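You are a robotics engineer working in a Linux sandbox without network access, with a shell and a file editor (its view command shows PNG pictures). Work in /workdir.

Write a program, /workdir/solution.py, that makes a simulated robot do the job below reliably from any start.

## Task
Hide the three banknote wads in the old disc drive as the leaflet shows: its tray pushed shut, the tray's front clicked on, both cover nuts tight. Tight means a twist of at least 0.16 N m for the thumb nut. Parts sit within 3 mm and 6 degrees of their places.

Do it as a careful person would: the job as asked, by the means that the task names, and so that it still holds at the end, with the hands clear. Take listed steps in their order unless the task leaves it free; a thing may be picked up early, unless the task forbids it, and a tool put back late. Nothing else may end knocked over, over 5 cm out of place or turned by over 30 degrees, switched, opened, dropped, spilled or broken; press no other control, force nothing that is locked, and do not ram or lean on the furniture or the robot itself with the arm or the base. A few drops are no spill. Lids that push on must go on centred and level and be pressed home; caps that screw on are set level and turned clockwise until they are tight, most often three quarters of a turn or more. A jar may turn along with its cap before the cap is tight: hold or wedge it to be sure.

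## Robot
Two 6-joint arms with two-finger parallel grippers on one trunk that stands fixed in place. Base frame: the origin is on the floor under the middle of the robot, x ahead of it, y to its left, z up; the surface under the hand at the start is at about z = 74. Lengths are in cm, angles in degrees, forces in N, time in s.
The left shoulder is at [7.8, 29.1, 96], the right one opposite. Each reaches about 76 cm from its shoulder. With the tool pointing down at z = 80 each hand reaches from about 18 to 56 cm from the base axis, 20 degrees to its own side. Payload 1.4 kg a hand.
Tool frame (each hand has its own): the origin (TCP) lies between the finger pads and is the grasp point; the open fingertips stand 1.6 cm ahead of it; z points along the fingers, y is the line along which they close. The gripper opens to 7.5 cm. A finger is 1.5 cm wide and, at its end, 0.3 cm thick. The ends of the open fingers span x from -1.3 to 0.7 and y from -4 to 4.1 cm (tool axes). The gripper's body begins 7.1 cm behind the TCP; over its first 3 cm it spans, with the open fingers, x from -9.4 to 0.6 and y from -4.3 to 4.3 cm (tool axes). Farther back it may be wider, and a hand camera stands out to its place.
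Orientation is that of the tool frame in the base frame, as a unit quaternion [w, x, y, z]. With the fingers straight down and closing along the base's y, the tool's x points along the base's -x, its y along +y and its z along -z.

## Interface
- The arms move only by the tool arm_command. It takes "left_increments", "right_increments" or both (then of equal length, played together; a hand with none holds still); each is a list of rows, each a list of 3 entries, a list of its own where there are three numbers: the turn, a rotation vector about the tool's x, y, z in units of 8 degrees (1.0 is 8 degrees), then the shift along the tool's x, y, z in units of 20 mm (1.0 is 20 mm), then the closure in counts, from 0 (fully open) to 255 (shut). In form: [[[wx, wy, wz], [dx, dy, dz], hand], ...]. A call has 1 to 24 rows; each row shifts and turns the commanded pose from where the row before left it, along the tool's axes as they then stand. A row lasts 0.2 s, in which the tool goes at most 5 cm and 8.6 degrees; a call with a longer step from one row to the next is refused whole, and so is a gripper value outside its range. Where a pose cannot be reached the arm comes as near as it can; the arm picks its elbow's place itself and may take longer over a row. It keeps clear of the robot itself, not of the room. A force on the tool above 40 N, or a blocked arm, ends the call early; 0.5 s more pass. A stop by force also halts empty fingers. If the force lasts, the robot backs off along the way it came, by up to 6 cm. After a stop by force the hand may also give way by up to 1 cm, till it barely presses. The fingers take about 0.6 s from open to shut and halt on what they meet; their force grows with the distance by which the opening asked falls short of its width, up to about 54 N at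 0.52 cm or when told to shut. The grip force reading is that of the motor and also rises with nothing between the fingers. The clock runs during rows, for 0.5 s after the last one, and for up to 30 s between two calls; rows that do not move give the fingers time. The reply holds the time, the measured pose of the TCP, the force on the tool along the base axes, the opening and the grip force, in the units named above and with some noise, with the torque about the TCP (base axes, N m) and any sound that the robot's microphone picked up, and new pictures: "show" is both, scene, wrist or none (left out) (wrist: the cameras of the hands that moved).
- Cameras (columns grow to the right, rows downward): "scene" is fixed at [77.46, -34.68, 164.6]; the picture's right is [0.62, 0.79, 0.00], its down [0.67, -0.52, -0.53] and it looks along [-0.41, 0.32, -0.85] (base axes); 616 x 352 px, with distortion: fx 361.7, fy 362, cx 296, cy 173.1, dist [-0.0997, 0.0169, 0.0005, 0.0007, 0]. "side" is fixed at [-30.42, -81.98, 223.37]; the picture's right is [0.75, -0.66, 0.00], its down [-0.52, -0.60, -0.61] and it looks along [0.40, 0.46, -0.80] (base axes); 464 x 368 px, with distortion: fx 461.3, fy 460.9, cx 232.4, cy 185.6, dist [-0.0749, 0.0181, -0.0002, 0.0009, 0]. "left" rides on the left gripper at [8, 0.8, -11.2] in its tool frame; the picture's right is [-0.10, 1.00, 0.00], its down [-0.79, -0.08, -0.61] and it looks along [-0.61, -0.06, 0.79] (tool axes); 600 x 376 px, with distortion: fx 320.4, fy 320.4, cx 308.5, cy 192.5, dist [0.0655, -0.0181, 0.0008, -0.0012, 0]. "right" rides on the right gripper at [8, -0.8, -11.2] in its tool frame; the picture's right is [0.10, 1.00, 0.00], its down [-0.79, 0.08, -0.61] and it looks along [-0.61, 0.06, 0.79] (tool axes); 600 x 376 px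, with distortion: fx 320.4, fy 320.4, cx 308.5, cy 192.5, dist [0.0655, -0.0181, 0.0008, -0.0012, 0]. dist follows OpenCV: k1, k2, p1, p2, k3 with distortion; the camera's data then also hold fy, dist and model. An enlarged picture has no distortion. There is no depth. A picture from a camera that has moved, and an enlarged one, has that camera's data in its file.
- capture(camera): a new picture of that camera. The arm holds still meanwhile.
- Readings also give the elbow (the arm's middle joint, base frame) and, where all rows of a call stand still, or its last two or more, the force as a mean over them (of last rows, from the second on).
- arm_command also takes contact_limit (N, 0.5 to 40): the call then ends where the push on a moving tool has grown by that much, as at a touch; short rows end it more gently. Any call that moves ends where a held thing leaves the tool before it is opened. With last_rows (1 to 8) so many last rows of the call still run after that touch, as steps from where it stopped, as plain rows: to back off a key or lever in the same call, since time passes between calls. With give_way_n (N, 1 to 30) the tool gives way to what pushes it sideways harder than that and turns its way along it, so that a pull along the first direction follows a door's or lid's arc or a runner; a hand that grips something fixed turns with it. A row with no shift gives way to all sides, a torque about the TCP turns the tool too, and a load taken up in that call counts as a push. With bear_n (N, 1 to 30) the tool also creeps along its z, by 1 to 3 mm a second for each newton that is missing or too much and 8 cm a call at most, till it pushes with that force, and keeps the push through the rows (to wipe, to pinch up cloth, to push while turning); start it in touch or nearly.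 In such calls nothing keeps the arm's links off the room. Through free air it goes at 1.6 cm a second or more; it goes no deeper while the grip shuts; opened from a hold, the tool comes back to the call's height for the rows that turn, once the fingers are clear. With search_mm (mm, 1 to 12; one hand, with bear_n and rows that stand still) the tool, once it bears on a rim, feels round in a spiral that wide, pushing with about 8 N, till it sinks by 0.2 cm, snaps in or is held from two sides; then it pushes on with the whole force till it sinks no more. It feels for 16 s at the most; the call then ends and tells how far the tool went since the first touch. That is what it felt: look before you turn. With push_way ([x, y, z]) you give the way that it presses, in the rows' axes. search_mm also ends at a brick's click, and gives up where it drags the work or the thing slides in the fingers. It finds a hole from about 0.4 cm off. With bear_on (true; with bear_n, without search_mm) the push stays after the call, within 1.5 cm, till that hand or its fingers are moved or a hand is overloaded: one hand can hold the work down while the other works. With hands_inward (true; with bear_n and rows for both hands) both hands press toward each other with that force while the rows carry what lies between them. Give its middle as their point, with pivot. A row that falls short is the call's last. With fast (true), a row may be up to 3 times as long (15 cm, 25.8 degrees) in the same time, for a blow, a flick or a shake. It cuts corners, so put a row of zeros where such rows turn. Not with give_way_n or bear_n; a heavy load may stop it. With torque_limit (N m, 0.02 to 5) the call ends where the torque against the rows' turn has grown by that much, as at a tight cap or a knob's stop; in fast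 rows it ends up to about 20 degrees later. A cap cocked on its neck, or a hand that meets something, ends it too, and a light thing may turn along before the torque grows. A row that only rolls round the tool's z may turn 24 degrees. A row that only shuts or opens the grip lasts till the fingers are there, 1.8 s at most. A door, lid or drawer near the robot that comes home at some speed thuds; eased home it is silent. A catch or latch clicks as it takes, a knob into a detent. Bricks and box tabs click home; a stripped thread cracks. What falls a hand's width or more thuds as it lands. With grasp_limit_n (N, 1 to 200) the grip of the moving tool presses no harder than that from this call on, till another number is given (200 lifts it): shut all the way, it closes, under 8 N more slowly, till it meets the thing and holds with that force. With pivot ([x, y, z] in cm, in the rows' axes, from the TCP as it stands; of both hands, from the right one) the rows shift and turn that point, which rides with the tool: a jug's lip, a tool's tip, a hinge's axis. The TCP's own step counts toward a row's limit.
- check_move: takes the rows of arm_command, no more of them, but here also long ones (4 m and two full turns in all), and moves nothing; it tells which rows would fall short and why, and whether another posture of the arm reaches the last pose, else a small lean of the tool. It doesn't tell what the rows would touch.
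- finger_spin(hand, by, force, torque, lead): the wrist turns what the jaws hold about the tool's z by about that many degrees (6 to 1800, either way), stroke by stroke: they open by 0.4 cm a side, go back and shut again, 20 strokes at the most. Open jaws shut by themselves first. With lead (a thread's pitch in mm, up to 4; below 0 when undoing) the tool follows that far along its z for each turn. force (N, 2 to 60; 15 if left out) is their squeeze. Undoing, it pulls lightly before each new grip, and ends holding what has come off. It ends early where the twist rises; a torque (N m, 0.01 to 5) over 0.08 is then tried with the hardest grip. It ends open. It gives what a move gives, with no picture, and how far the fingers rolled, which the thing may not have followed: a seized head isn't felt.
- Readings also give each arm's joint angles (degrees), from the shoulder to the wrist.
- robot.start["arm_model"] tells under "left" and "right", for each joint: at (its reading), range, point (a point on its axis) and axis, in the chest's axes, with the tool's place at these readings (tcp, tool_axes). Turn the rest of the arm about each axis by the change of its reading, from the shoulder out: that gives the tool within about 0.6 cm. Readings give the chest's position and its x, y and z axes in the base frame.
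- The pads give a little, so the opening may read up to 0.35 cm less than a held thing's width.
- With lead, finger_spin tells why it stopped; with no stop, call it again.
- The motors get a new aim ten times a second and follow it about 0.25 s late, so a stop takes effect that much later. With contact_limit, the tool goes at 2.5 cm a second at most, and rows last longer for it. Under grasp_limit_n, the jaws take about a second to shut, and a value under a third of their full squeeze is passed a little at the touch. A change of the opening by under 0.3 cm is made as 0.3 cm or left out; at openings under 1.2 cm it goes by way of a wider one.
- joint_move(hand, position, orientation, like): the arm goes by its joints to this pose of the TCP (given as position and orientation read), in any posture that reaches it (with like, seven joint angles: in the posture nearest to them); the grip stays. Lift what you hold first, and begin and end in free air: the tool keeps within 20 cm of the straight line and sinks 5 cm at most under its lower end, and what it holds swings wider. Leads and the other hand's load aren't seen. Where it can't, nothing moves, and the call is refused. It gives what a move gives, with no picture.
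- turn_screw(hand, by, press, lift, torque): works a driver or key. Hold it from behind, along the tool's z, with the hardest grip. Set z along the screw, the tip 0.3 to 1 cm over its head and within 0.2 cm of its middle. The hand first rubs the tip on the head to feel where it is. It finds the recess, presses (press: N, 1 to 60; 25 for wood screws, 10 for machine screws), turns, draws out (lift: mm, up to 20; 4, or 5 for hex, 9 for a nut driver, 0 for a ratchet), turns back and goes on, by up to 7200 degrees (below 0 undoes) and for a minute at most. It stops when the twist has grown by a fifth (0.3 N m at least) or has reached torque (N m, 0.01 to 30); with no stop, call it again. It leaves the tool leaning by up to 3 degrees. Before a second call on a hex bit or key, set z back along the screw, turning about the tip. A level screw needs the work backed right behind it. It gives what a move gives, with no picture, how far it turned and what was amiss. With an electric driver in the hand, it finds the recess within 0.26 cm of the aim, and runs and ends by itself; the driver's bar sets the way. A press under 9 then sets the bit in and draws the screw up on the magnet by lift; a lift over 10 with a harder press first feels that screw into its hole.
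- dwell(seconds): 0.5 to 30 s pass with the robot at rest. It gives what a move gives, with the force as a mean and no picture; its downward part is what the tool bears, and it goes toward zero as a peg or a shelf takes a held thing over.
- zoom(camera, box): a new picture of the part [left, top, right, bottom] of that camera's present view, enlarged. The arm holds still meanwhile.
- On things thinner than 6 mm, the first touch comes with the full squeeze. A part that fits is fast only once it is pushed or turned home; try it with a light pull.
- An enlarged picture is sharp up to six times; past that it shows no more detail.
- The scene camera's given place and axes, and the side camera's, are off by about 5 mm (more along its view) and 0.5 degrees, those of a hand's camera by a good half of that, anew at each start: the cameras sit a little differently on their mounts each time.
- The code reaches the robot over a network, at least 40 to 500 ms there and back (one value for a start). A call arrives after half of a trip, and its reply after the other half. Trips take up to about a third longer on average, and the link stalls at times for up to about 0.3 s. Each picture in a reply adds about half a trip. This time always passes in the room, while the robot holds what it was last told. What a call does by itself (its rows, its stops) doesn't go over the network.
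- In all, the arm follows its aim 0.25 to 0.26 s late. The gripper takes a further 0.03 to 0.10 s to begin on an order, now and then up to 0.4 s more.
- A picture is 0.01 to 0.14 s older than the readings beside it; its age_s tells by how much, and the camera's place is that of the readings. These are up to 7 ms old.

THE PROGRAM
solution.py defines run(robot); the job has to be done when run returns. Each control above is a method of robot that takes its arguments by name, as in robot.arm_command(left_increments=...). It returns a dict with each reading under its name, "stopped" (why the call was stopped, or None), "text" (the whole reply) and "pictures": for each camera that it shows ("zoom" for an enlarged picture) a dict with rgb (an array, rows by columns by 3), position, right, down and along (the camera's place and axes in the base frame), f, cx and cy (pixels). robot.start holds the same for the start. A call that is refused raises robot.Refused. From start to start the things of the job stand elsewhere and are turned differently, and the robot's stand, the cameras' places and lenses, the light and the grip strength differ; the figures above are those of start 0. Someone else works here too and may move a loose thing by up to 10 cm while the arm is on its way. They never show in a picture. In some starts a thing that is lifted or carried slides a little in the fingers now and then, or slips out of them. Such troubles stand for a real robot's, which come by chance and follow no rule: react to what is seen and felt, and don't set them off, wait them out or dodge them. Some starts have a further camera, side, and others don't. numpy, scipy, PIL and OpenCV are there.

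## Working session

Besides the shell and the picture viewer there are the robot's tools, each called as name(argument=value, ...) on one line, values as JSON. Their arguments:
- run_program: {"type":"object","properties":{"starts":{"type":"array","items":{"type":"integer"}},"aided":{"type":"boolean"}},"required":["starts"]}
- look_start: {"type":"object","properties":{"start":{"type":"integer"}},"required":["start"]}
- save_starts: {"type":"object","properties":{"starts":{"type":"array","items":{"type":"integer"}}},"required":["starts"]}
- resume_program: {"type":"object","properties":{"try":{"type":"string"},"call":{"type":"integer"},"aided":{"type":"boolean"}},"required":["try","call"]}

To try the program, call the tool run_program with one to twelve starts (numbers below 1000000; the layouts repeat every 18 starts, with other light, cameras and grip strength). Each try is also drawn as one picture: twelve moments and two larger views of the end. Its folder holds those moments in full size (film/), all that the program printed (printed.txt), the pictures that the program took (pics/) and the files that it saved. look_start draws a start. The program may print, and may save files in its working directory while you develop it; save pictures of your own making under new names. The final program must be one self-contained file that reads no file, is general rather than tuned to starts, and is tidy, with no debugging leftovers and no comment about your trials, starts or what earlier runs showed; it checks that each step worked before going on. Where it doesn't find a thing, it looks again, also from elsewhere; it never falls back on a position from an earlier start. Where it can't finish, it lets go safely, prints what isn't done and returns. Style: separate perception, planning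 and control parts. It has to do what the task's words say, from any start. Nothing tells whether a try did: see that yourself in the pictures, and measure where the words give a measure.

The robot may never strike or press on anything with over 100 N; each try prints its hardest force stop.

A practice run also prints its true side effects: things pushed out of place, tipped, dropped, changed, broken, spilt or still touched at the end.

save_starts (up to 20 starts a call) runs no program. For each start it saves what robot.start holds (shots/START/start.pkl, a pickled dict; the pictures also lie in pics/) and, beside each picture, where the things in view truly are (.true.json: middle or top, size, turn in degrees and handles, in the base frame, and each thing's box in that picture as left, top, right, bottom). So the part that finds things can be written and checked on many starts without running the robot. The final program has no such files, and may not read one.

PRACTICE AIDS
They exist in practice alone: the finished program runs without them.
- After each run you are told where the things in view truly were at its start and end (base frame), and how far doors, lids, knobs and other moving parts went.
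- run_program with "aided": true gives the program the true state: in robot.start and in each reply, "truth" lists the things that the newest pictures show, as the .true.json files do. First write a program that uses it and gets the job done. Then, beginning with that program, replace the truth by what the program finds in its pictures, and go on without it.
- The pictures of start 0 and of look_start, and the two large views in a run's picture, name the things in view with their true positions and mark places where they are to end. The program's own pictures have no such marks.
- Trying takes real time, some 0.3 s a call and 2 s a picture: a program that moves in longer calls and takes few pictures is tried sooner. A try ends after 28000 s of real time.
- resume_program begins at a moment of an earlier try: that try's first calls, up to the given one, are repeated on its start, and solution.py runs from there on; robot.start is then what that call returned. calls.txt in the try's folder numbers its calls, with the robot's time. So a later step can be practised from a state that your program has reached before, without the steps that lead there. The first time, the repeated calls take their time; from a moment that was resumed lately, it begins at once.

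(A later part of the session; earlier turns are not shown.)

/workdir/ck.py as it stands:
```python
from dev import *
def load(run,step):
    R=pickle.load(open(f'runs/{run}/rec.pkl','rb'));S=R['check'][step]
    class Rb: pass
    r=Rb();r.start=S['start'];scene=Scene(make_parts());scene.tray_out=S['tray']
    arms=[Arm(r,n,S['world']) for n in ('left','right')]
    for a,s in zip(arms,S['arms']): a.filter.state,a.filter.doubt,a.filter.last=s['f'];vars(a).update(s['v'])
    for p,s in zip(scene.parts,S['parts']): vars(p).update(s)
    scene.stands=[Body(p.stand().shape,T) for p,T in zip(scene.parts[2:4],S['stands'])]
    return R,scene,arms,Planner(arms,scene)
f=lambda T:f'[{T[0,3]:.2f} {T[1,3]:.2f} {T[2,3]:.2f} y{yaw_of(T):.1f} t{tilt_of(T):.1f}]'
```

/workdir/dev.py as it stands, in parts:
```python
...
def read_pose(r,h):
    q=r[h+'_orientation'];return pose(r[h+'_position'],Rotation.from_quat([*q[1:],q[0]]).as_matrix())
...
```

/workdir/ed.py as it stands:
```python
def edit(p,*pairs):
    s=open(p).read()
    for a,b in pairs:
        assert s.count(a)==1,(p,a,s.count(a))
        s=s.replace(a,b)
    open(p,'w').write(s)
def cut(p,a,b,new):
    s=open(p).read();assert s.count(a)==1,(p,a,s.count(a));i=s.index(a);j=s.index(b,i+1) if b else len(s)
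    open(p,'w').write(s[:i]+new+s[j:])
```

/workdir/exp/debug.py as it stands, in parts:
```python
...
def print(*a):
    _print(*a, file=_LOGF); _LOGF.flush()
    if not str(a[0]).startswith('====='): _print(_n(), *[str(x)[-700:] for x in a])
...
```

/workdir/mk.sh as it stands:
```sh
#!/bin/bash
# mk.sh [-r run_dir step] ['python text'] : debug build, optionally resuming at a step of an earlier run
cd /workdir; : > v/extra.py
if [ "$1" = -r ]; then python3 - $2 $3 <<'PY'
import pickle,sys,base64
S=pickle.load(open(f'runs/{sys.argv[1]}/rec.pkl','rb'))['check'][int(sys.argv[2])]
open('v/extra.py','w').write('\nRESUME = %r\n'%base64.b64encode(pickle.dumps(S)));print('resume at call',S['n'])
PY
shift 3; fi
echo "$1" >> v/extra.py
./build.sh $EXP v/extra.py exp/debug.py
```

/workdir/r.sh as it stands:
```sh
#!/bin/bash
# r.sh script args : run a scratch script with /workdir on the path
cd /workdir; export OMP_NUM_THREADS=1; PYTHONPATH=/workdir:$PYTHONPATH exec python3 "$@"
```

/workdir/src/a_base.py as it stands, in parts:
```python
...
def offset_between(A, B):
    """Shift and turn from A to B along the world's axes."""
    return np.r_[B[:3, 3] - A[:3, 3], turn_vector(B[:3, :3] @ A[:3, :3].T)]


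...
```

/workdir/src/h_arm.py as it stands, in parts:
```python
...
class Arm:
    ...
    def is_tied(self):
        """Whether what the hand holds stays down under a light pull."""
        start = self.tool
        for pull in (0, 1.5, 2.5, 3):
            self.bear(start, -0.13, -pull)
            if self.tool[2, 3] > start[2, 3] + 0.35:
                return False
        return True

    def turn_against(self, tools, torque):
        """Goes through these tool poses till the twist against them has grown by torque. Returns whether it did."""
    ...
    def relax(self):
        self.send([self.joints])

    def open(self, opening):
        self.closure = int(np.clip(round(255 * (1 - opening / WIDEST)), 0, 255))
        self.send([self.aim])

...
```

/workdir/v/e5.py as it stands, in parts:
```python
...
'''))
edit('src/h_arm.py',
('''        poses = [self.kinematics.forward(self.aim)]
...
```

```bash
cd /workdir && cat > v/t6.py <<'EOF'
from ck import *
import re
for run in sorted(glob.glob('runs/041*')):
    R=pickle.load(open(run+'/rec.pkl','rb'));P={p[0]:p for p in R['path']}
    for l in open(run+'/log.txt'):
        m=re.match(r'\s*(\d+)\s+release ([a-z].*)',l)
        if m:
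            n=int(m.group(1));a=P.get(n);r=R['calls'][n][2];h=[k for k in R['calls'][n][1] if 'incr' in k][0][:-11]
            if a is None: continue
            r0=R['calls'][n-1][2];d=offset_between(read_pose(r0,h),read_pose(r,h))
            print(run[9:],n,'%-13s'%m.group(2),'aim-q',a[4]-a[3],'moved',d,'SHORT' if 'out of reach' in r['text'] else '')
R=pickle.load(open('runs/041_start95/rec.pkl','rb'))
for n in (615,616,617): print(R['calls'][n][1]);print(R['calls'][n][2]['text'])
EOF
./r.sh v/t6.py
```

```text
start100 223 thick wad     aim-q [-0.05  0.87  0.14 -0.34 -0.38  0.  ] moved [ 0.03  0.03  0.11  0.09 -0.1   0.06] 
start100 253 thick wad     aim-q [-0.21  1.28  0.42 -0.07  0.54 -0.08] moved [-0.07  0.04 -0.14  0.08  0.24  0.08] 
start100 291 thick wad     aim-q [-0.4   1.01  0.25  0.4   0.39 -0.19] moved [ 0.    0.09  0.06  0.22 -0.11  0.04] 
start100 352 circuit card  aim-q [-0.06  1.07  0.04 -0.03 -0.35  0.05] moved [ 0.02 -0.03 -0.02  0.11  0.11  0.02] 
start100 427 slim wad      aim-q [-0.08 -0.11  0.16  0.03  0.17 -0.05] moved [ 0.11  0.01  0.01  0.1  -0.13  0.13] 
start100 483 tray front    aim-q [ 0.29  0.84  0.44 -0.86 -0.76  0.  ] moved [-0.04 -0.07  0.   -0.23  0.08  0.17] 
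start100 516 tray front    aim-q [ 0.05  0.66  0.49 -0.   -0.2   0.18] moved [-0.05 -0.01 -0.05  0.    0.    0.  ] 
start100 575 cover         aim-q [ 0.27  0.93  0.12 -0.92 -1.27 -0.06] moved [ 0.06 -0.32  0.08 -0.74 -0.25 -0.3 ] 
start100 622 cover         aim-q [-0.3   0.8   0.55  0.22  0.99  0.28] moved [ 0.    0.01 -0.01  0.    0.    0.  ] 
start100 678 thumb nut     aim-q [ 0.16  1.26  0.54 -0.62 -0.61  0.29] moved [ 0.   -0.1   0.08 -0.11  0.03 -0.02] 
start100 737 thumb nut     aim-q [ 0.15 -1.98 -0.88  0.3  -0.12 -0.04] moved [ 0.18  0.18  0.99  0.7  -0.98 -0.02] 
start100 967 thumb nut     aim-q [ 0.15 -2.15 -1.27  0.28  0.01  0.5 ] moved [ 0.39  0.28  1.85  1.18 -1.69 -0.04] 
start93 48 thick wad     aim-q [-0.06  0.91  0.51  0.17  0.07 -0.16] moved [-0.07  0.07 -0.17  0.23  0.23  0.04] 
start93 86 thick wad     aim-q [-0.08 -0.76  0.56 -0.19  0.32 -0.07] moved [ 0.01 -0.01  0.03 -0.    0.11  0.  ] 
start93 124 circuit card  aim-q [-0.12  0.7   0.75 -0.73  0.49 -0.28] moved [ 0.19  0.09  0.07  0.49 -0.48 -0.06] 
start93 206 slim wad      aim-q [ 0.06  0.86  0.12 -0.16 -0.19  0.26] moved [-0.02  0.09  0.   -0.02 -0.12  0.11] 
start93 250 tray front    aim-q [-0.29  1.29  0.46  0.42  0.42 -0.26] moved [-0.12  0.37 -0.57  0.88  0.58  0.01] 
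start93 295 tray front    aim-q [ 0.16  1.14 -0.62  0.53  0.06 -0.03] moved [-0.03  0.11 -0.01 -0.01 -0.12  0.11] 
start93 403 cover         aim-q [ 0.18  1.02 -0.07 -0.35  0.26  0.17] moved [ 0.07 -0.05 -0.11 -0.16 -0.16  0.02] 
start93 451 thumb nut     aim-q [ 0.33 -1.81 -0.9   0.3   0.3   0.28] moved [-0.05  0.03 -0.13 -0.02  0.36  0.  ] SHORT
start93 521 thumb nut     aim-q [ 0.16 -0.22  0.18 -2.15 -0.51  0.34] moved [ 0.3  -0.12 -0.08 -0.17 -0.87 -0.01] 
start93 772 thumb nut     aim-q [ 0.07 -2.12 -0.52  0.15 -0.27 -0.17] moved [ 0.    0.11 -0.05  0.31  0.05  0.09] SHORT
start93 931 thumb nut     aim-q [ 0.11  0.55  0.7  -1.29 -0.12 -0.16] moved [0.   0.01 0.   0.   0.   0.  ] 
start94 73 thick wad     aim-q [ 0.13  1.16  0.17  0.28  0.16 -0.11] moved [-0.01  0.03 -0.06  0.    0.    0.  ] 
start94 111 thick wad     aim-q [ 0.46 -0.1   0.85  0.68 -0.37  0.22] moved [-0.11 -0.11  0.01  0.12  0.12 -0.1 ] 
start94 199 circuit card  aim-q [-0.09  1.34  0.1   0.72 -0.31 -0.17] moved [ 0.08 -0.08 -0.03  0.    0.    0.  ] 
start94 270 slim wad      aim-q [-0.04  1.05 -0.46  0.13 -0.52  0.39] moved [ 0.01  0.04 -0.07 -0.01  0.11 -0.  ] 
start94 316 tray front    aim-q [0.2  1.45 1.33 1.16 0.08 0.02] moved [-0.21  0.21 -0.3   0.35  0.4  -0.06] 
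start94 372 tray front    aim-q [ 0.08 -0.83  0.35  0.79 -0.59 -0.02] moved [-0.07 -0.01 -0.02 -0.04  0.22  0.11] 
start94 457 cover         aim-q [ 0.02  0.52  1.26 -0.25 -0.11  0.27] moved [-0.02  0.01  0.02  0.    0.    0.  ] 
start94 501 thumb nut     aim-q [ 0.04 -1.8  -0.66  0.54  0.03 -0.24] moved [ 0.09 -0.01  0.31 -0.18 -0.37  0.  ] 
start94 702 thumb nut     aim-q [ 0.05 -1.99 -0.87  0.16 -0.04  0.02] moved [ 0.42 -0.12  1.11 -0.17 -1.43  0.01] 
start95 34 thick wad     aim-q [ 0.11  1.37  0.75  0.01 -0.22  0.02] moved [ 0.09  0.    0.04 -0.05 -0.25  0.01] 
start95 68 thick wad     aim-q [-0.18  0.86  0.26 -0.01 -0.02 -0.12] moved [ 0.02 -0.01  0.02  0.11 -0.    0.02] 
start95 137 thick wad     aim-q [ 0.21  1.3   0.23  1.33 -0.43  0.2 ] moved [-0.04  0.02 -0.06  0.03  0.22 -0.11] 
start95 185 circuit card  aim-q [ 0.27  0.82  0.19  0.04 -0.11  0.06] moved [-0.02  0.04  0.   -0.13  0.    0.1 ] 
start95 286 slim wad      aim-q [ 0.2   0.95 -0.2  -0.44 -0.67  0.22] moved [ 0.06  0.23  0.01  0.67 -0.23  0.2 ] 
start95 323 tray front    aim-q [ 0.29  1.11  0.42 -1.01 -0.35  0.13] moved [ 0.2   0.   -0.03 -0.   -0.32 -0.01] 
start95 354 tray front    aim-q [-0.14  1.26  0.43  0.48 -0.05 -0.02] moved [-0.05  0.    0.01 -0.    0.12  0.  ] 
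start95 413 tray front    aim-q [-0.08 -0.19  0.21  0.87 -0.15 -0.21] moved [-0.15 -0.09 -0.01 -0.11  0.23 -0.01] 
start95 468 cover         aim-q [ 0.22  1.07  0.17 -0.46 -1.45 -0.02] moved [-0.07 -0.31  0.13 -1.05  0.23 -0.01] 
start95 540 cover         aim-q [-0.14  0.99  0.35 -1.19  1.08 -0.19] moved [ 0.28  0.13  0.02  0.33 -0.69  0.03] 
start95 616 thumb nut     aim-q [ 0.11 -2.03 -0.86 -0.01  0.04 -0.05] moved [ 0.01 -0.12 -0.11 -0.1   0.1  -0.13] SHORT
start95 681 thumb nut     aim-q [-0.07 -2.13 -0.57  0.24 -0.08 -0.08] moved [0. 0. 0. 0. 0. 0.] 
start95 851 thumb nut     aim-q [-0.21  1.03  0.35 -0.33  0.19  0.29] moved [-0.01  0.02  0.   -0.01 -0.   -0.16] 
start95 979 thumb nut     aim-q [ 0.03 -2.32 -0.36 -1.11 -0.05 -0.2 ] moved [ 0.57 -0.26  0.79 -0.66 -1.26 -0.01] 
start97 44 thick wad     aim-q [ 0.13  0.82  0.64 -0.23 -0.    0.08] moved [-0.01 -0.01 -0.01  0.    0.    0.  ] 
start97 89 thick wad     aim-q [ 0.08  0.41  1.06 -0.67 -0.23  0.32] moved [-0.05  0.   -0.11 -0.    0.12  0.11] 
start97 126 circuit card  aim-q [ 0.11  1.06  0.83 -0.1  -0.37 -0.19] moved [-0.03  0.01 -0.07  0.06  0.1  -0.  ] 
start97 202 slim wad      aim-q [ 0.25  0.86  0.27 -0.07 -0.64  0.19] moved [-0.02 -0.02 -0.11 -0.23  0.23  0.  ] 
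start97 255 tray front    aim-q [ 0.34  0.94  0.69 -0.   -0.01  0.44] moved [-0.13  0.13 -0.1   0.08  0.08 -0.  ] 
start97 292 tray front    aim-q [-0.18  1.21  0.97 -0.6   0.12  0.16] moved [-0.02  0.   -0.03 -0.01  0.11 -0.11] 
start97 324 tray front    aim-q [-0.04  1.17  0.07  0.36 -0.2   0.21] moved [-0.06 -0.06  0.01 -0.12  0.34  0.  ] 
start97 393 cover         aim-q [-0.24  1.01  0.09 -0.14  0.08  0.03] moved [-0.09 -0.08  0.01 -0.17 -0.01 -0.08] 
start97 440 thumb nut     aim-q [ 0.07 -1.8  -1.04  0.82  0.27  0.23] moved [-0.08  0.04 -0.1  -0.25  0.09  0.1 ] 
start97 652 thumb nut     aim-q [ 0.12  1.34  0.44 -0.46 -0.58 -0.16] moved [-0.03 -0.01 -0.06 -0.01  0.14  0.11] 
start97 707 thumb nut     aim-q [ 0.06 -1.99 -0.51 -0.15  0.45 -0.12] moved [ 0.35 -0.22  0.66 -0.44 -0.79 -0.16] 
{'right_increments': [[[np.float64(-0.062234887399096224), np.float64(-0.021747475013340362), np.float64(-0.00766245957761227)], [np.float64(-0.06372542749642207), np.float64(0.11492354592093434), np.float64(-0.12330450988856256)], 255]]}
time_s: 922.7
left_position: [28.67, 30.49, 112.79]
left_orientation: [0.291, -0.006, 0.957, 0.0]
left_contact_force: [-0.2, -0.9, -0.4]
left_wrist_torque: [0.02, 0.0, -0.03]
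left_opening: 2.66
left_grip_force: 0.1
left_joint angles: [-1.6, -21.3, 0.0, 89.7, 77.9, 89.3, -0.7]
left_elbow: [-1.59, 29.81, 120.6]
right_position: [48.05, 0.85, 81.6]
right_orientation: [0.176, -0.105, 0.979, 0.015]
right_contact_force: [5.2, 2.4, -6.8]
right_wrist_torque: [-0.05, -0.01, 0.01]
right_opening: 2.18
right_grip_force: 58.0
right_joint angles: [37.2, 55.2, 0.0, 60.9, 45.5, 98.8, 23.5]
right_elbow: [24.92, -15.7, 111.1]
right joints allow a turn about the tool's z of: [90.0, -140.0]
chest position: [0.0, 0.01, 95.98]
chest axes: [[1.0, 0.0, -0.0001], [0.0, 1.0, 0.0], [0.0001, 0.0, 1.0]]
{'right_increments': [[[np.float64(0.0), np.float64(0.0), np.float64(0.0)], [np.float64(0.0), np.float64(0.0), np.float64(0.0)], 149]]}
time_s: 924.1
left_position: [28.67, 30.49, 112.79]
left_orientation: [0.291, -0.005, 0.957, 0.0]
left_contact_force: [0.1, -0.6, 0.8]
left_mean force: [0.07, -0.19, -0.06]
left_wrist_torque: [-0.02, -0.01, 0.03]
left_opening: 2.66
left_grip_force: 0.2
left_joint angles: [-1.6, -21.3, 0.0, 89.7, 77.9, 89.3, -0.7]
left_elbow: [-1.59, 29.81, 120.6]
right_position: [48.06, 0.73, 81.49]
right_orientation: [0.175, -0.104, 0.979, 0.014]
right_contact_force: [-0.4, -1.2, -1.2]
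right_mean force: [-1.14, -0.73, -0.41]
right_wrist_torque: [0.02, -0.03, 0.0]
right_opening: 3.17
right_grip_force: 0.1
right_joint angles: [37.1, 55.3, 0.0, 60.7, 45.7, 98.9, 23.5]
right_elbow: [24.92, -15.7, 111.0]
right hand out of reach, approached as far as the arm can: row 1 (row 1: the arm can't take that pose from this posture; short by 0.0 cm and 3.0 degrees)
right joints allow a turn about the tool's z of: [90.0, -140.0]
chest position: [-0.01, 0.01, 95.98]
chest axes: [[1.0, 0.0, 0.0], [0.0, 1.0, 0.0], [0.0, 0.0, 1.0]]
{'right_increments': [[[np.float64(-0.05215142786651796), np.float64(-0.12096582710581225), np.float64(0.020897136751011573)], [np.float64(-0.5380340275803093), np.float64(0.04943116327651964), np.float64(-1.061482662277374)], 149], [[np.float64(0.0002667230065570131), np.float64(0.0015841966660219032), np.float64(-0.0005636265421698292)], [np.float64(-0.21854201886077362), np.float64(-0.015646920296165767), np.float64(-0.6343330263700828)], 149], [[np.float64(0.0003911816947303649), np.float64(0.0013137804504567178), np.float64(-0.0004825558691872862)], [np.float64(-0.21649588741011172), np.float64(-0.015457000205584492), np.float64(-0.6347981168592867)], 149]]}
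time_s: 925.5
left_position: [28.67, 30.49, 112.79]
left_orientation: [0.291, -0.005, 0.957, 0.0]
left_contact_force: [0.1, -0.4, 0.6]
left_wrist_torque: [-0.06, 0.0, 0.03]
left_opening: 2.66
left_grip_force: 0.0
left_joint angles: [-1.6, -21.4, 0.0, 89.7, 77.9, 89.3, -0.7]
left_elbow: [-1.59, 29.81, 120.6]
right_position: [48.92, 1.6, 89.3]
right_orientation: [0.185, -0.104, 0.977, 0.02]
right_contact_force: [-2.9, -1.2, -0.7]
right_wrist_torque: [0.03, -0.05, -0.01]
right_opening: 3.17
right_grip_force: 0.0
right_joint angles: [37.3, 56.1, 0.0, 41.8, 62.5, 99.0, 23.6]
right_elbow: [25.0, -15.51, 110.7]
right joints allow a turn about the tool's z of: [90.0, -140.0]
chest position: [-0.01, 0.01, 95.98]
chest axes: [[1.0, 0.0, 0.0], [0.0, 1.0, 0.0], [0.0, 0.0, 1.0]]
```

```bash
cd /workdir && cat > v/e6.py <<'EOF'
from ed import *
edit('src/h_arm.py',('''                return False
        return True
''','''                return False
        self.relax()
        return True
'''))
EOF
./r.sh v/e6.py; ./mk.sh; rm -rf old/src_ctx14c; cp -r src old/src_ctx14c; rm -f v/looks.pkl.tmp
```

```text
2392 solution.py
```

run_program(starts=[102,103,104,105,106,107,108,109,110,111,112,113])

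```text
start 102: the program ran to its end; ended at 1838 s after 1188 calls; force stops 0; side effects: none; picture: runs/042_start102/film.png
truly, at the start (base frame, cm): green banknote wad middle [28.7, 23.5, 75.3], turned 134.0 degrees; green banknote wad middle [30.6, 14.5, 75.3], turned -90.0 degrees; dummy circuit card middle [47.3, -40.5, 76.1], turned -90.0 degrees; slim banknote wad middle [32.3, -40.0, 75.8], turned -90.0 degrees; drive cover middle [45.3, 18.1, 76.1], turned -90.0 degrees; tray front middle [29.2, -7.0, 75.6], turned 180.0 degrees; thumb nut middle [29.3, -20.5, 75.5], turned -90.0 degrees; thumb nut middle [29.3, -26.5, 75.5], turned -90.0 degrees; old drive tray middle [43.3, -22.8, 78.0], slid to 12.5 (shut 0.0, open 12.5); blue parts board middle [39.8, -10.0, 74.8], turned -90.0 degrees; old disc drive middle [43.3, -7.0, 77.3], turned -90.0 degrees; disc drive leaflet middle [70.6, -10.9, 87.3], turned -86.0 degrees
truly, at the end (base frame, cm): green banknote wad middle [43.3, -4.3, 75.6], turned -90.0 degrees; green banknote wad middle [43.3, -11.3, 75.6], turned -90.0 degrees; dummy circuit card middle [43.3, -7.6, 76.9], turned -90.0 degrees; slim banknote wad middle [43.2, -10.0, 78.1], turned -90.0 degrees; drive cover middle [43.3, -6.8, 79.1], turned -90.0 degrees; tray front middle [43.3, -17.6, 78.3], turned -90.0 degrees; thumb nut middle [38.1, 1.8, 79.9], turned -49.0 degrees; thumb nut middle [48.5, 1.8, 79.9], turned 44.0 degrees; old drive tray middle [43.3, -10.2, 78.0], slid to 0.0 (shut 0.0, open 12.5); blue parts board middle [39.8, -10.0, 74.8], turned -90.0 degrees
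truly, parts that move: old drive tray slides from 0 (shut) to 125 (open) mm: 125 at the start, 0 to 125 on the way, 0 at the end
378 snap
1188 end 1188 cpu 108 MB 308

start 103: the program ran to its end; ended at 1302 s after 856 calls; force stops 0; side effects: none; picture: runs/042_start103/film.png
truly, at the start (base frame, cm): green banknote wad middle [38.7, 35.1, 75.3], turned 30.0 degrees; green banknote wad middle [38.8, 23.1, 75.3], turned -10.0 degrees; dummy circuit card middle [57.3, -30.5, 76.1], turned -90.0 degrees; slim banknote wad middle [42.3, -30.0, 75.8], turned -90.0 degrees; drive cover middle [55.3, 28.1, 76.1], turned -90.0 degrees; tray front middle [39.2, 3.0, 75.6], turned 180.0 degrees; thumb nut middle [39.3, -10.5, 75.5], turned -90.0 degrees; thumb nut middle [37.8, -18.1, 75.5], turned 55.0 degrees; old drive tray middle [53.3, -12.8, 78.0], slid to 12.5 (shut 0.0, open 12.5); blue parts board middle [49.8, 0.0, 74.8], turned -90.0 degrees; old disc drive middle [53.3, 3.0, 77.3], turned -90.0 degrees
truly, at the end (base frame, cm): green banknote wad middle [53.3, 5.7, 75.6], turned -90.0 degrees; green banknote wad middle [53.3, -1.4, 75.6], turned -90.0 degrees; dummy circuit card middle [53.3, 2.4, 76.9], turned -90.0 degrees; slim banknote wad middle [53.3, 0.0, 78.1], turned -90.0 degrees; drive cover middle [53.3, 3.2, 79.1], turned -90.0 degrees; tray front middle [53.2, -7.6, 78.3], turned -90.0 degrees; thumb nut middle [48.1, 11.8, 79.9], turned 102.0 degrees; thumb nut middle [58.5, 11.8, 79.9], turned 90.0 degrees
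truly, parts that move: old drive tray slides from 0 (shut) to 125 (open) mm: 125 at the start, -0 to 125 on the way, 0 at the end
371 snap
856 end 856 cpu 104 MB 284

start 104: the program ran to its end; ended at 1646 s after 1027 calls; force stops 0; side effects: none; picture: runs/042_start104/film.png
truly, at the start (base frame, cm): green banknote wad middle [40.6, 33.5, 75.3], turned -90.0 degrees; green banknote wad middle [41.8, 22.5, 75.3], turned 52.0 degrees; dummy circuit card middle [57.3, -30.5, 76.1], turned -90.0 degrees; slim banknote wad middle [42.3, -30.0, 75.8], turned -90.0 degrees; drive cover middle [55.3, 28.1, 76.1], turned -90.0 degrees; tray front middle [39.8, 4.9, 75.4], turned -7.0 degrees; thumb nut middle [39.3, -10.5, 75.5], turned -90.0 degrees; thumb nut middle [40.4, -18.3, 75.5], turned -76.0 degrees; old disc drive middle [53.3, 3.0, 77.3], turned -90.0 degrees; blue parts board middle [49.8, 0.0, 74.8], turned -90.0 degrees; old drive tray middle [53.3, -12.8, 78.0], slid to 12.5 (shut 0.0, open 12.5)
truly, at the end (base frame, cm): green banknote wad middle [53.4, 5.7, 75.6], turned -91.0 degrees; green banknote wad middle [53.3, -1.4, 75.6], turned -90.0 degrees; dummy circuit card middle [53.3, 2.5, 76.9], turned -90.0 degrees; slim banknote wad middle [53.3, -0.1, 78.1], turned -90.0 degrees; drive cover middle [53.3, 3.3, 79.1], turned -90.0 degrees; tray front middle [53.3, -7.6, 78.3], turned -90.0 degrees; thumb nut middle [48.1, 11.8, 79.9], turned -117.0 degrees; thumb nut middle [58.5, 11.7, 79.9], turned 61.0 degrees
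truly, parts that move: old drive tray slides from 0 (shut) to 125 (open) mm: 125 at the start, -0 to 125 on the way, 0 at the end
403 snap
738 Starting over: the thumb nut has slid in the fingers
1027 end 1027 cpu 118 MB 379

start 105: the program ran to its end; ended at 1482 s after 965 calls; force stops 0; side effects: none; picture: runs/042_start105/film.png
truly, at the start (base frame, cm): green banknote wad middle [34.1, 35.3, 75.3], turned 147.0 degrees; green banknote wad middle [33.6, 23.7, 75.3], turned 17.0 degrees; dummy circuit card middle [52.3, -30.5, 76.1], turned -90.0 degrees; slim banknote wad middle [37.3, -30.0, 75.8], turned -90.0 degrees; drive cover middle [50.3, 28.1, 76.1], turned -90.0 degrees; tray front middle [34.1, 3.0, 75.6], turned -180.0 degrees; thumb nut middle [33.9, -11.6, 75.5], turned 94.0 degrees; thumb nut middle [34.3, -16.5, 75.5], turned -90.0 degrees; old drive tray middle [48.3, -12.8, 78.0], slid to 12.5 (shut 0.0, open 12.5); blue parts board middle [44.8, 0.0, 74.8], turned -90.0 degrees; old disc drive middle [48.3, 3.0, 77.3], turned -90.0 degrees; disc drive leaflet middle [74.3, -2.2, 87.3], turned -81.0 degrees
truly, at the end (base frame, cm): green banknote wad middle [48.3, 5.7, 75.6], turned -90.0 degrees; green banknote wad middle [48.3, -1.3, 75.6], turned -90.0 degrees; dummy circuit card middle [48.4, 2.4, 76.9], turned -90.0 degrees; slim banknote wad middle [48.3, -0.1, 78.1], turned -91.0 degrees; drive cover middle [48.3, 3.2, 79.1], turned -90.0 degrees; tray front middle [48.3, -7.7, 78.3], turned -90.0 degrees; thumb nut middle [43.1, 11.7, 79.9], turned 174.0 degrees; thumb nut middle [53.5, 11.7, 79.9], turned -81.0 degrees
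truly, parts that move: old drive tray slides from 0 (shut) to 125 (open) mm: 125 at the start, -0 to 125 on the way, 0 at the end
345 Starting over: the hand does not get where it should be
471 snap
965 end 965 cpu 105 MB 298

start 106: the program ran to its end; ended at 1505 s after 911 calls; force stops 0; side effects: none; picture: runs/042_start106/film.png
truly, at the start (base frame, cm): green banknote wad middle [40.6, 28.5, 75.3], turned -90.0 degrees; green banknote wad middle [40.6, 19.5, 75.3], turned -90.0 degrees; dummy circuit card middle [57.3, -35.5, 76.1], turned -90.0 degrees; slim banknote wad middle [42.3, -35.0, 75.8], turned -90.0 degrees; drive cover middle [55.3, 23.2, 76.1], turned -90.0 degrees; tray front middle [39.2, -2.0, 75.6], turned -180.0 degrees; thumb nut middle [39.3, -15.5, 75.5], turned -90.0 degrees; thumb nut middle [39.4, -20.4, 75.5], turned -93.0 degrees; old drive tray middle [53.3, -17.8, 78.0], slid to 12.5 (shut 0.0, open 12.5); blue parts board middle [49.8, -5.0, 74.8], turned -90.0 degrees; old disc drive middle [53.3, -2.0, 77.3], turned -90.0 degrees
truly, at the end (base frame, cm): green banknote wad middle [53.3, -6.4, 75.6], turned -90.0 degrees; dummy circuit card middle [53.3, -2.6, 76.9], turned -90.0 degrees; slim banknote wad middle [53.3, -5.1, 78.1], turned -90.0 degrees; drive cover middle [53.4, -1.8, 79.1], turned -90.0 degrees; tray front middle [53.3, -12.6, 78.3], turned -90.0 degrees; thumb nut middle [58.6, 6.7, 79.9], turned -55.0 degrees; thumb nut middle [48.2, 6.8, 79.9], turned -110.0 degrees
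truly, parts that move: old drive tray slides from 0 (shut) to 125 (open) mm: 125 at the start, -0 to 125 on the way, 0 at the end
360 snap
911 end 911 cpu 109 MB 281

start 107: the program ran to its end; ended at 1906 s after 1169 calls; force stops 0; side effects: none; picture: runs/042_start107/film.png
truly, at the start (base frame, cm): green banknote wad middle [40.6, 23.5, 75.3], turned -90.0 degrees; green banknote wad middle [40.6, 14.5, 75.3], turned -90.0 degrees; dummy circuit card middle [57.3, -40.5, 76.1], turned -90.0 degrees; slim banknote wad middle [42.3, -40.0, 75.8], turned -90.0 degrees; drive cover middle [55.3, 18.1, 76.1], turned -90.0 degrees; tray front middle [39.2, -7.0, 75.6], turned 180.0 degrees; thumb nut middle [39.3, -20.5, 75.5], turned -90.0 degrees; thumb nut middle [37.8, -25.6, 75.5], turned -67.0 degrees; old drive tray middle [53.3, -22.8, 78.0], slid to 12.5 (shut 0.0, open 12.5); blue parts board middle [49.8, -10.0, 74.8], turned -90.0 degrees; old disc drive middle [53.3, -7.0, 77.3], turned -90.0 degrees
truly, at the end (base frame, cm): green banknote wad middle [53.5, -4.2, 75.6], turned -90.0 degrees; green banknote wad middle [53.5, -11.2, 75.6], turned -90.0 degrees; dummy circuit card middle [53.5, -7.4, 76.9], turned -90.0 degrees; slim banknote wad middle [53.5, -9.9, 78.1], turned -90.0 degrees; drive cover middle [53.5, -6.6, 79.1], turned -90.0 degrees; tray front middle [53.5, -17.5, 78.3], turned -90.0 degrees; thumb nut middle [48.3, 1.9, 79.9], turned -139.0 degrees; thumb nut middle [58.7, 1.9, 79.9], turned 47.0 degrees
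truly, parts that move: old drive tray slides from 0 (shut) to 125 (open) mm: 125 at the start, -0 to 125 on the way, 0 at the end
364 snap
374 Starting over: the drive is not seen where it should be
534 Starting over: the thumb nut has slid in the fingers
847 Starting over: the thumb nut has slid in the fingers
1169 end 1169 cpu 146 MB 392

start 108: the program ran to its end; ended at 1442 s after 829 calls; force stops 0; side effects: none; picture: runs/042_start108/film.png
truly, at the start (base frame, cm): green banknote wad middle [30.6, 33.5, 75.3], turned -90.0 degrees; green banknote wad middle [30.6, 24.5, 75.3], turned -90.0 degrees; dummy circuit card middle [47.3, -30.5, 76.1], turned -90.0 degrees; slim banknote wad middle [32.3, -30.0, 75.8], turned -90.0 degrees; drive cover middle [45.3, 28.1, 76.1], turned -90.0 degrees; tray front middle [28.8, 4.8, 75.4], turned 13.0 degrees; thumb nut middle [29.3, -10.5, 75.5], turned -90.0 degrees; thumb nut middle [30.8, -17.9, 75.5], turned 38.0 degrees; old drive tray middle [43.3, -12.8, 78.0], slid to 12.5 (shut 0.0, open 12.5); blue parts board middle [39.8, 0.0, 74.8], turned -90.0 degrees; old disc drive middle [43.3, 3.0, 77.3], turned -90.0 degrees
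truly, at the end (base frame, cm): green banknote wad middle [43.3, 5.6, 75.6], turned -90.0 degrees; green banknote wad middle [43.2, -1.3, 75.6], turned -89.0 degrees; dummy circuit card middle [43.3, 2.4, 76.9], turned -90.0 degrees; slim banknote wad middle [43.3, 0.0, 78.1], turned -90.0 degrees; drive cover middle [43.3, 3.2, 79.1], turned -90.0 degrees; tray front middle [43.3, -7.6, 78.3], turned -90.0 degrees; thumb nut middle [38.1, 11.8, 79.9], turned -109.0 degrees; thumb nut middle [48.5, 11.8, 79.9], turned 108.0 degrees
truly, parts that move: old drive tray slides from 0 (shut) to 125 (open) mm: 125 at the start, -0 to 125 on the way, 0 at the end
282 Starting over: stopped in row 4 (left hand): the held thing left the tool; the commanded pose is now the measured one
371 snap
389 Starting over: stopped in row 7 (left hand): the held thing left the tool; the commanded pose is now the measured one
829 end 829 cpu 116 MB 285

start 109: the program ran to its end; ended at 1365 s after 872 calls; force stops 0; side effects: none; picture: runs/042_start109/film.png
truly, at the start (base frame, cm): green banknote wad middle [25.6, 23.5, 75.3], turned -90.0 degrees; green banknote wad middle [25.6, 14.5, 75.3], turned -90.0 degrees; dummy circuit card middle [42.3, -40.5, 76.1], turned -90.0 degrees; slim banknote wad middle [27.3, -40.0, 75.8], turned -90.0 degrees; drive cover middle [40.3, 18.1, 76.1], turned -90.0 degrees; tray front middle [22.2, -7.7, 75.4], turned 70.0 degrees; thumb nut middle [24.3, -20.5, 75.5], turned -90.0 degrees; thumb nut middle [24.3, -26.5, 75.5], turned -90.0 degrees; old drive tray middle [38.3, -22.8, 78.0], slid to 12.5 (shut 0.0, open 12.5); old disc drive middle [38.3, -7.0, 77.3], turned -90.0 degrees; blue parts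 board middle [34.8, -10.0, 74.8], turned -90.0 degrees; disc drive leaflet middle [65.4, 1.6, 87.3], turned -90.0 degrees
truly, at the end (base frame, cm): green banknote wad middle [38.5, -4.3, 75.6], turned -90.0 degrees; green banknote wad middle [38.4, -11.3, 75.6], turned -90.0 degrees; dummy circuit card middle [38.4, -7.5, 76.9], turned -90.0 degrees; slim banknote wad middle [38.4, -10.0, 78.1], turned -90.0 degrees; drive cover middle [38.4, -6.8, 79.1], turned -90.0 degrees; tray front middle [38.4, -17.7, 78.3], turned -90.0 degrees; thumb nut middle [33.2, 1.8, 79.9], turned -19.0 degrees; thumb nut middle [43.6, 1.7, 79.9], turned 57.0 degrees; old drive tray middle [38.4, -10.3, 78.0], slid to 0.0 (shut 0.0, open 12.5); blue parts board middle [34.9, -9.9, 74.8], turned -90.0 degrees; old disc drive middle [38.4, -7.0, 77.3], turned -90.0 degrees
truly, parts that move: old drive tray slides from 0 (shut) to 125 (open) mm: 125 at the start, -0 to 125 on the way, 0 at the end
113 Starting over: stopped in row 5 (right hand): the held thing left the tool; the commanded pose is now the measured one
373 snap
872 end 872 cpu 116 MB 288

start 110: the program ran to its end; ended at 1794 s after 1148 calls; force stops 0; side effects: none; picture: runs/042_start110/film.png
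truly, at the start (base frame, cm): green banknote wad middle [36.3, 25.0, 75.3], turned -73.0 degrees; green banknote wad middle [34.2, 15.5, 75.3], turned 95.0 degrees; dummy circuit card middle [52.3, -40.5, 76.1], turned -90.0 degrees; slim banknote wad middle [37.3, -40.0, 75.8], turned -90.0 degrees; drive cover middle [50.3, 18.1, 76.1], turned -90.0 degrees; tray front middle [34.2, -7.0, 75.6], turned 180.0 degrees; thumb nut middle [34.3, -20.5, 75.5], turned -90.0 degrees; thumb nut middle [34.3, -26.5, 75.5], turned -90.0 degrees; old drive tray middle [48.3, -22.8, 78.0], slid to 12.5 (shut 0.0, open 12.5); blue parts board middle [44.8, -10.0, 74.8], turned -90.0 degrees; old disc drive middle [48.3, -7.0, 77.3], turned -90.0 degrees; disc drive leaflet middle [71.8, -13.1, 87.3], turned -91.0 degrees
truly, at the end (base frame, cm): green banknote wad middle [48.3, -4.3, 75.6], turned -90.0 degrees; green banknote wad middle [48.3, -11.3, 75.6], turned -90.0 degrees; dummy circuit card middle [48.3, -7.6, 76.9], turned -90.0 degrees; slim banknote wad middle [48.3, -10.1, 78.1], turned -90.0 degrees; drive cover middle [48.3, -6.7, 79.1], turned -90.0 degrees; tray front middle [48.3, -17.7, 78.3], turned -90.0 degrees; thumb nut middle [43.2, 1.7, 79.9], turned -148.0 degrees; thumb nut middle [53.6, 1.7, 79.9], turned 124.0 degrees; old drive tray middle [48.3, -10.3, 78.0], slid to 0.0 (shut 0.0, open 12.5)
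truly, parts that move: old drive tray slides from 0 (shut) to 125 (open) mm: 125 at the start, -0 to 125 on the way, 0 at the end
357 snap
451 Starting over: stopped in row 13 (right hand): the held thing left the tool; the commanded pose is now the measured one
688 Starting over: the hand does not get where it should be
722 Starting over: stopped in row 5 (left hand): the held thing left the tool; the commanded pose is now the measured one
742 Starting over: stopped in row 5 (left hand): the held thing left the tool; the commanded pose is now the measured one
1148 end 1148 cpu 124 MB 405

start 111: the program ran to its end; ended at 1387 s after 802 calls; force stops 0; side effects: none; picture: runs/042_start111/film.png
truly, at the start (base frame, cm): green banknote wad middle [36.4, 35.1, 75.3], turned -104.0 degrees; green banknote wad middle [37.0, 24.3, 75.3], turned 171.0 degrees; dummy circuit card middle [52.3, -30.5, 76.1], turned -90.0 degrees; slim banknote wad middle [37.3, -30.0, 75.8], turned -90.0 degrees; drive cover middle [50.3, 28.1, 76.1], turned -90.0 degrees; tray front middle [34.1, 3.0, 75.6], turned -180.0 degrees; thumb nut middle [34.3, -10.5, 75.5], turned -90.0 degrees; thumb nut middle [35.0, -17.3, 75.5], turned 96.0 degrees; old drive tray middle [48.3, -12.8, 78.0], slid to 12.5 (shut 0.0, open 12.5); blue parts board middle [44.8, 0.0, 74.8], turned -90.0 degrees; old disc drive middle [48.3, 3.0, 77.3], turned -90.0 degrees
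truly, at the end (base frame, cm): green banknote wad middle [48.3, -1.4, 75.6], turned -90.0 degrees; dummy circuit card middle [48.3, 2.5, 76.9], turned -90.0 degrees; slim banknote wad middle [48.3, 0.0, 78.1], turned -90.0 degrees; drive cover middle [48.3, 3.3, 79.1], turned -90.0 degrees; tray front middle [48.3, -7.6, 78.3], turned -90.0 degrees; thumb nut middle [43.1, 11.8, 79.9], turned 12.0 degrees; thumb nut middle [53.5, 11.8, 79.9], turned 143.0 degrees
truly, parts that move: old drive tray slides from 0 (shut) to 125 (open) mm: 125 at the start, -0 to 125 on the way, 0 at the end
278 snap
802 end 802 cpu 126 MB 278

start 112: the program ran to its end; ended at 1366 s after 833 calls; force stops 0; side effects: none; picture: runs/042_start112/film.png
truly, at the start (base frame, cm): green banknote wad middle [40.6, 38.5, 75.3], turned -90.0 degrees; green banknote wad middle [40.0, 31.1, 75.3], turned 83.0 degrees; dummy circuit card middle [57.3, -25.5, 76.1], turned -90.0 degrees; slim banknote wad middle [42.3, -25.0, 75.8], turned -90.0 degrees; drive cover middle [55.3, 33.2, 76.1], turned -90.0 degrees; tray front middle [39.1, 8.0, 75.6], turned -180.0 degrees; thumb nut middle [38.3, -4.0, 75.5], turned 31.0 degrees; thumb nut middle [37.6, -10.7, 75.5], turned -13.0 degrees; old disc drive middle [53.3, 8.0, 77.3], turned -90.0 degrees; blue parts board middle [49.8, 5.0, 74.8], turned -90.0 degrees; old drive tray middle [53.3, -7.8, 78.0], slid to 12.5 (shut 0.0, open 12.5); backup drive box middle [52.8, -70.2, 75.6], turned -90.0 degrees
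truly, at the end (base frame, cm): dummy circuit card middle [53.4, 7.4, 76.9], turned -90.0 degrees; slim banknote wad middle [53.4, 5.0, 78.1], turned -90.0 degrees; drive cover middle [53.4, 8.1, 79.1], turned -90.0 degrees; tray front middle [53.3, -2.7, 78.3], turned -91.0 degrees; thumb nut middle [58.6, 16.7, 79.9], turned 77.0 degrees; thumb nut middle [48.2, 16.7, 79.9], turned -177.0 degrees
truly, parts that move: old drive tray slides from 0 (shut) to 125 (open) mm: 125 at the start, -0 to 125 on the way, 0 at the end
317 snap
833 end 833 cpu 98 MB 275

start 113: the program ran to its end; ended at 2661 s after 1507 calls; force stops 0; side effects: none; picture: runs/042_start113/film.png
truly, at the start (base frame, cm): green banknote wad middle [40.3, 25.4, 75.3], turned -81.0 degrees; green banknote wad middle [41.5, 12.6, 75.3], turned 144.0 degrees; dummy circuit card middle [57.3, -40.5, 76.1], turned -90.0 degrees; slim banknote wad middle [42.3, -40.0, 75.8], turned -90.0 degrees; drive cover middle [55.3, 18.1, 76.1], turned -90.0 degrees; tray front middle [39.2, -7.0, 75.6], turned 180.0 degrees; thumb nut middle [41.0, -22.5, 75.5], turned 96.0 degrees; thumb nut middle [39.3, -26.5, 75.5], turned -90.0 degrees; old drive tray middle [53.3, -22.8, 78.0], slid to 12.5 (shut 0.0, open 12.5); blue parts board middle [49.8, -10.0, 74.8], turned -90.0 degrees; old disc drive middle [53.3, -7.0, 77.3], turned -90.0 degrees
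truly, at the end (base frame, cm): green banknote wad middle [53.2, -4.4, 75.6], turned -90.0 degrees; dummy circuit card middle [53.3, -7.6, 76.9], turned -90.0 degrees; slim banknote wad middle [53.2, -10.1, 78.1], turned -90.0 degrees; drive cover middle [53.3, -6.8, 79.1], turned -90.0 degrees; tray front middle [53.2, -17.7, 78.3], turned -90.0 degrees; thumb nut middle [48.1, 1.7, 79.9], turned -171.0 degrees; thumb nut middle [58.5, 1.7, 79.9], turned 56.0 degrees
truly, parts that move: old drive tray slides from 0 (shut) to 125 (open) mm: 125 at the start, -0 to 125 on the way, 0 at the end
421 Starting over: the hand does not get where it should be
424 Starting over: stopped in row 1 (left hand): the held thing left the tool; the commanded pose is now the measured one
722 snap
799 Starting over: the hand does not get where it should be
1093 Starting over: the thumb nut has slid in the fingers
1507 end 1507 cpu 151 MB 406
```

```bash
cd /workdir && ls && wc -l src/*.py && cat build.sh mk.sh && ls runs | tail -20
```

```text
P.json
an1.py
an10.py
an2.py
an3.py
an4.py
an5.py
an6.py
an7.py
an8.py
an9.py
an_drift.py
build.sh
bundle.py
bundle2.py
calib1.py
calib2.py
calib3.py
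calib4.py
cams.pkl
ck.py
dev.py
ed.py
exp
fake.py
fric.npy
lib0.py
mk.sh
mont.py
objs.pkl
old
orth.py
path.py
pics
plot.py
pmodel.py
r.sh
replay.py
runs
shots
show.py
sim1.py
sim2.py
solution.py
src
start0
startviews.pkl
t_bias.py
t_board.py
t_body.py
t_body2.py
t_cover.py
t_cover2.py
t_dbg.py
t_dbg2.py
t_drops.py
t_dropstat.py
t_edge.py
t_evid.py
t_find.py
t_front.py
t_gain.py
t_gone.py
t_hold.py
t_ins.py
t_lag.py
t_lag2.py
t_mount.py
t_nut.py
t_park.py
t_plan.py
t_push.py
t_refind.py
t_reg.py
t_still.py
t_stop.py
t_stop2.py
t_thread.py
t_tr.py
v
vw.py
   124 src/a_base.py
    99 src/b_shape.py
   163 src/c_models.py
   365 src/d_track.py
    64 src/e_filter.py
   413 src/f_find.py
   266 src/g_plan.py
   232 src/h_arm.py
   555 src/i_job.py
  2281 total
#!/bin/bash
# build.sh [experiment files]: solution.py = src + extra files
cd /workdir && cat src/*.py "$@" > solution.py && python3 -c "import ast;ast.parse(open('solution.py').read())" && wc -l solution.py
#!/bin/bash
# mk.sh [-r run_dir step] ['python text'] : debug build, optionally resuming at a step of an earlier run
cd /workdir; : > v/extra.py
if [ "$1" = -r ]; then python3 - $2 $3 <<'PY'
import pickle,sys,base64
S=pickle.load(open(f'runs/{sys.argv[1]}/rec.pkl','rb'))['check'][int(sys.argv[2])]
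open('v/extra.py','w').write('\nRESUME = %r\n'%base64.b64encode(pickle.dumps(S)));print('resume at call',S['n'])
PY
shift 3; fi
echo "$1" >> v/extra.py
./build.sh $EXP v/extra.py exp/debug.py
040_start97
040_start98
040_start99
041_start100
041_start93
041_start94
041_start95
041_start97
042_start102
042_start103
042_start104
042_start105
042_start106
042_start107
042_start108
042_start109
042_start110
042_start111
042_start112
042_start113
```

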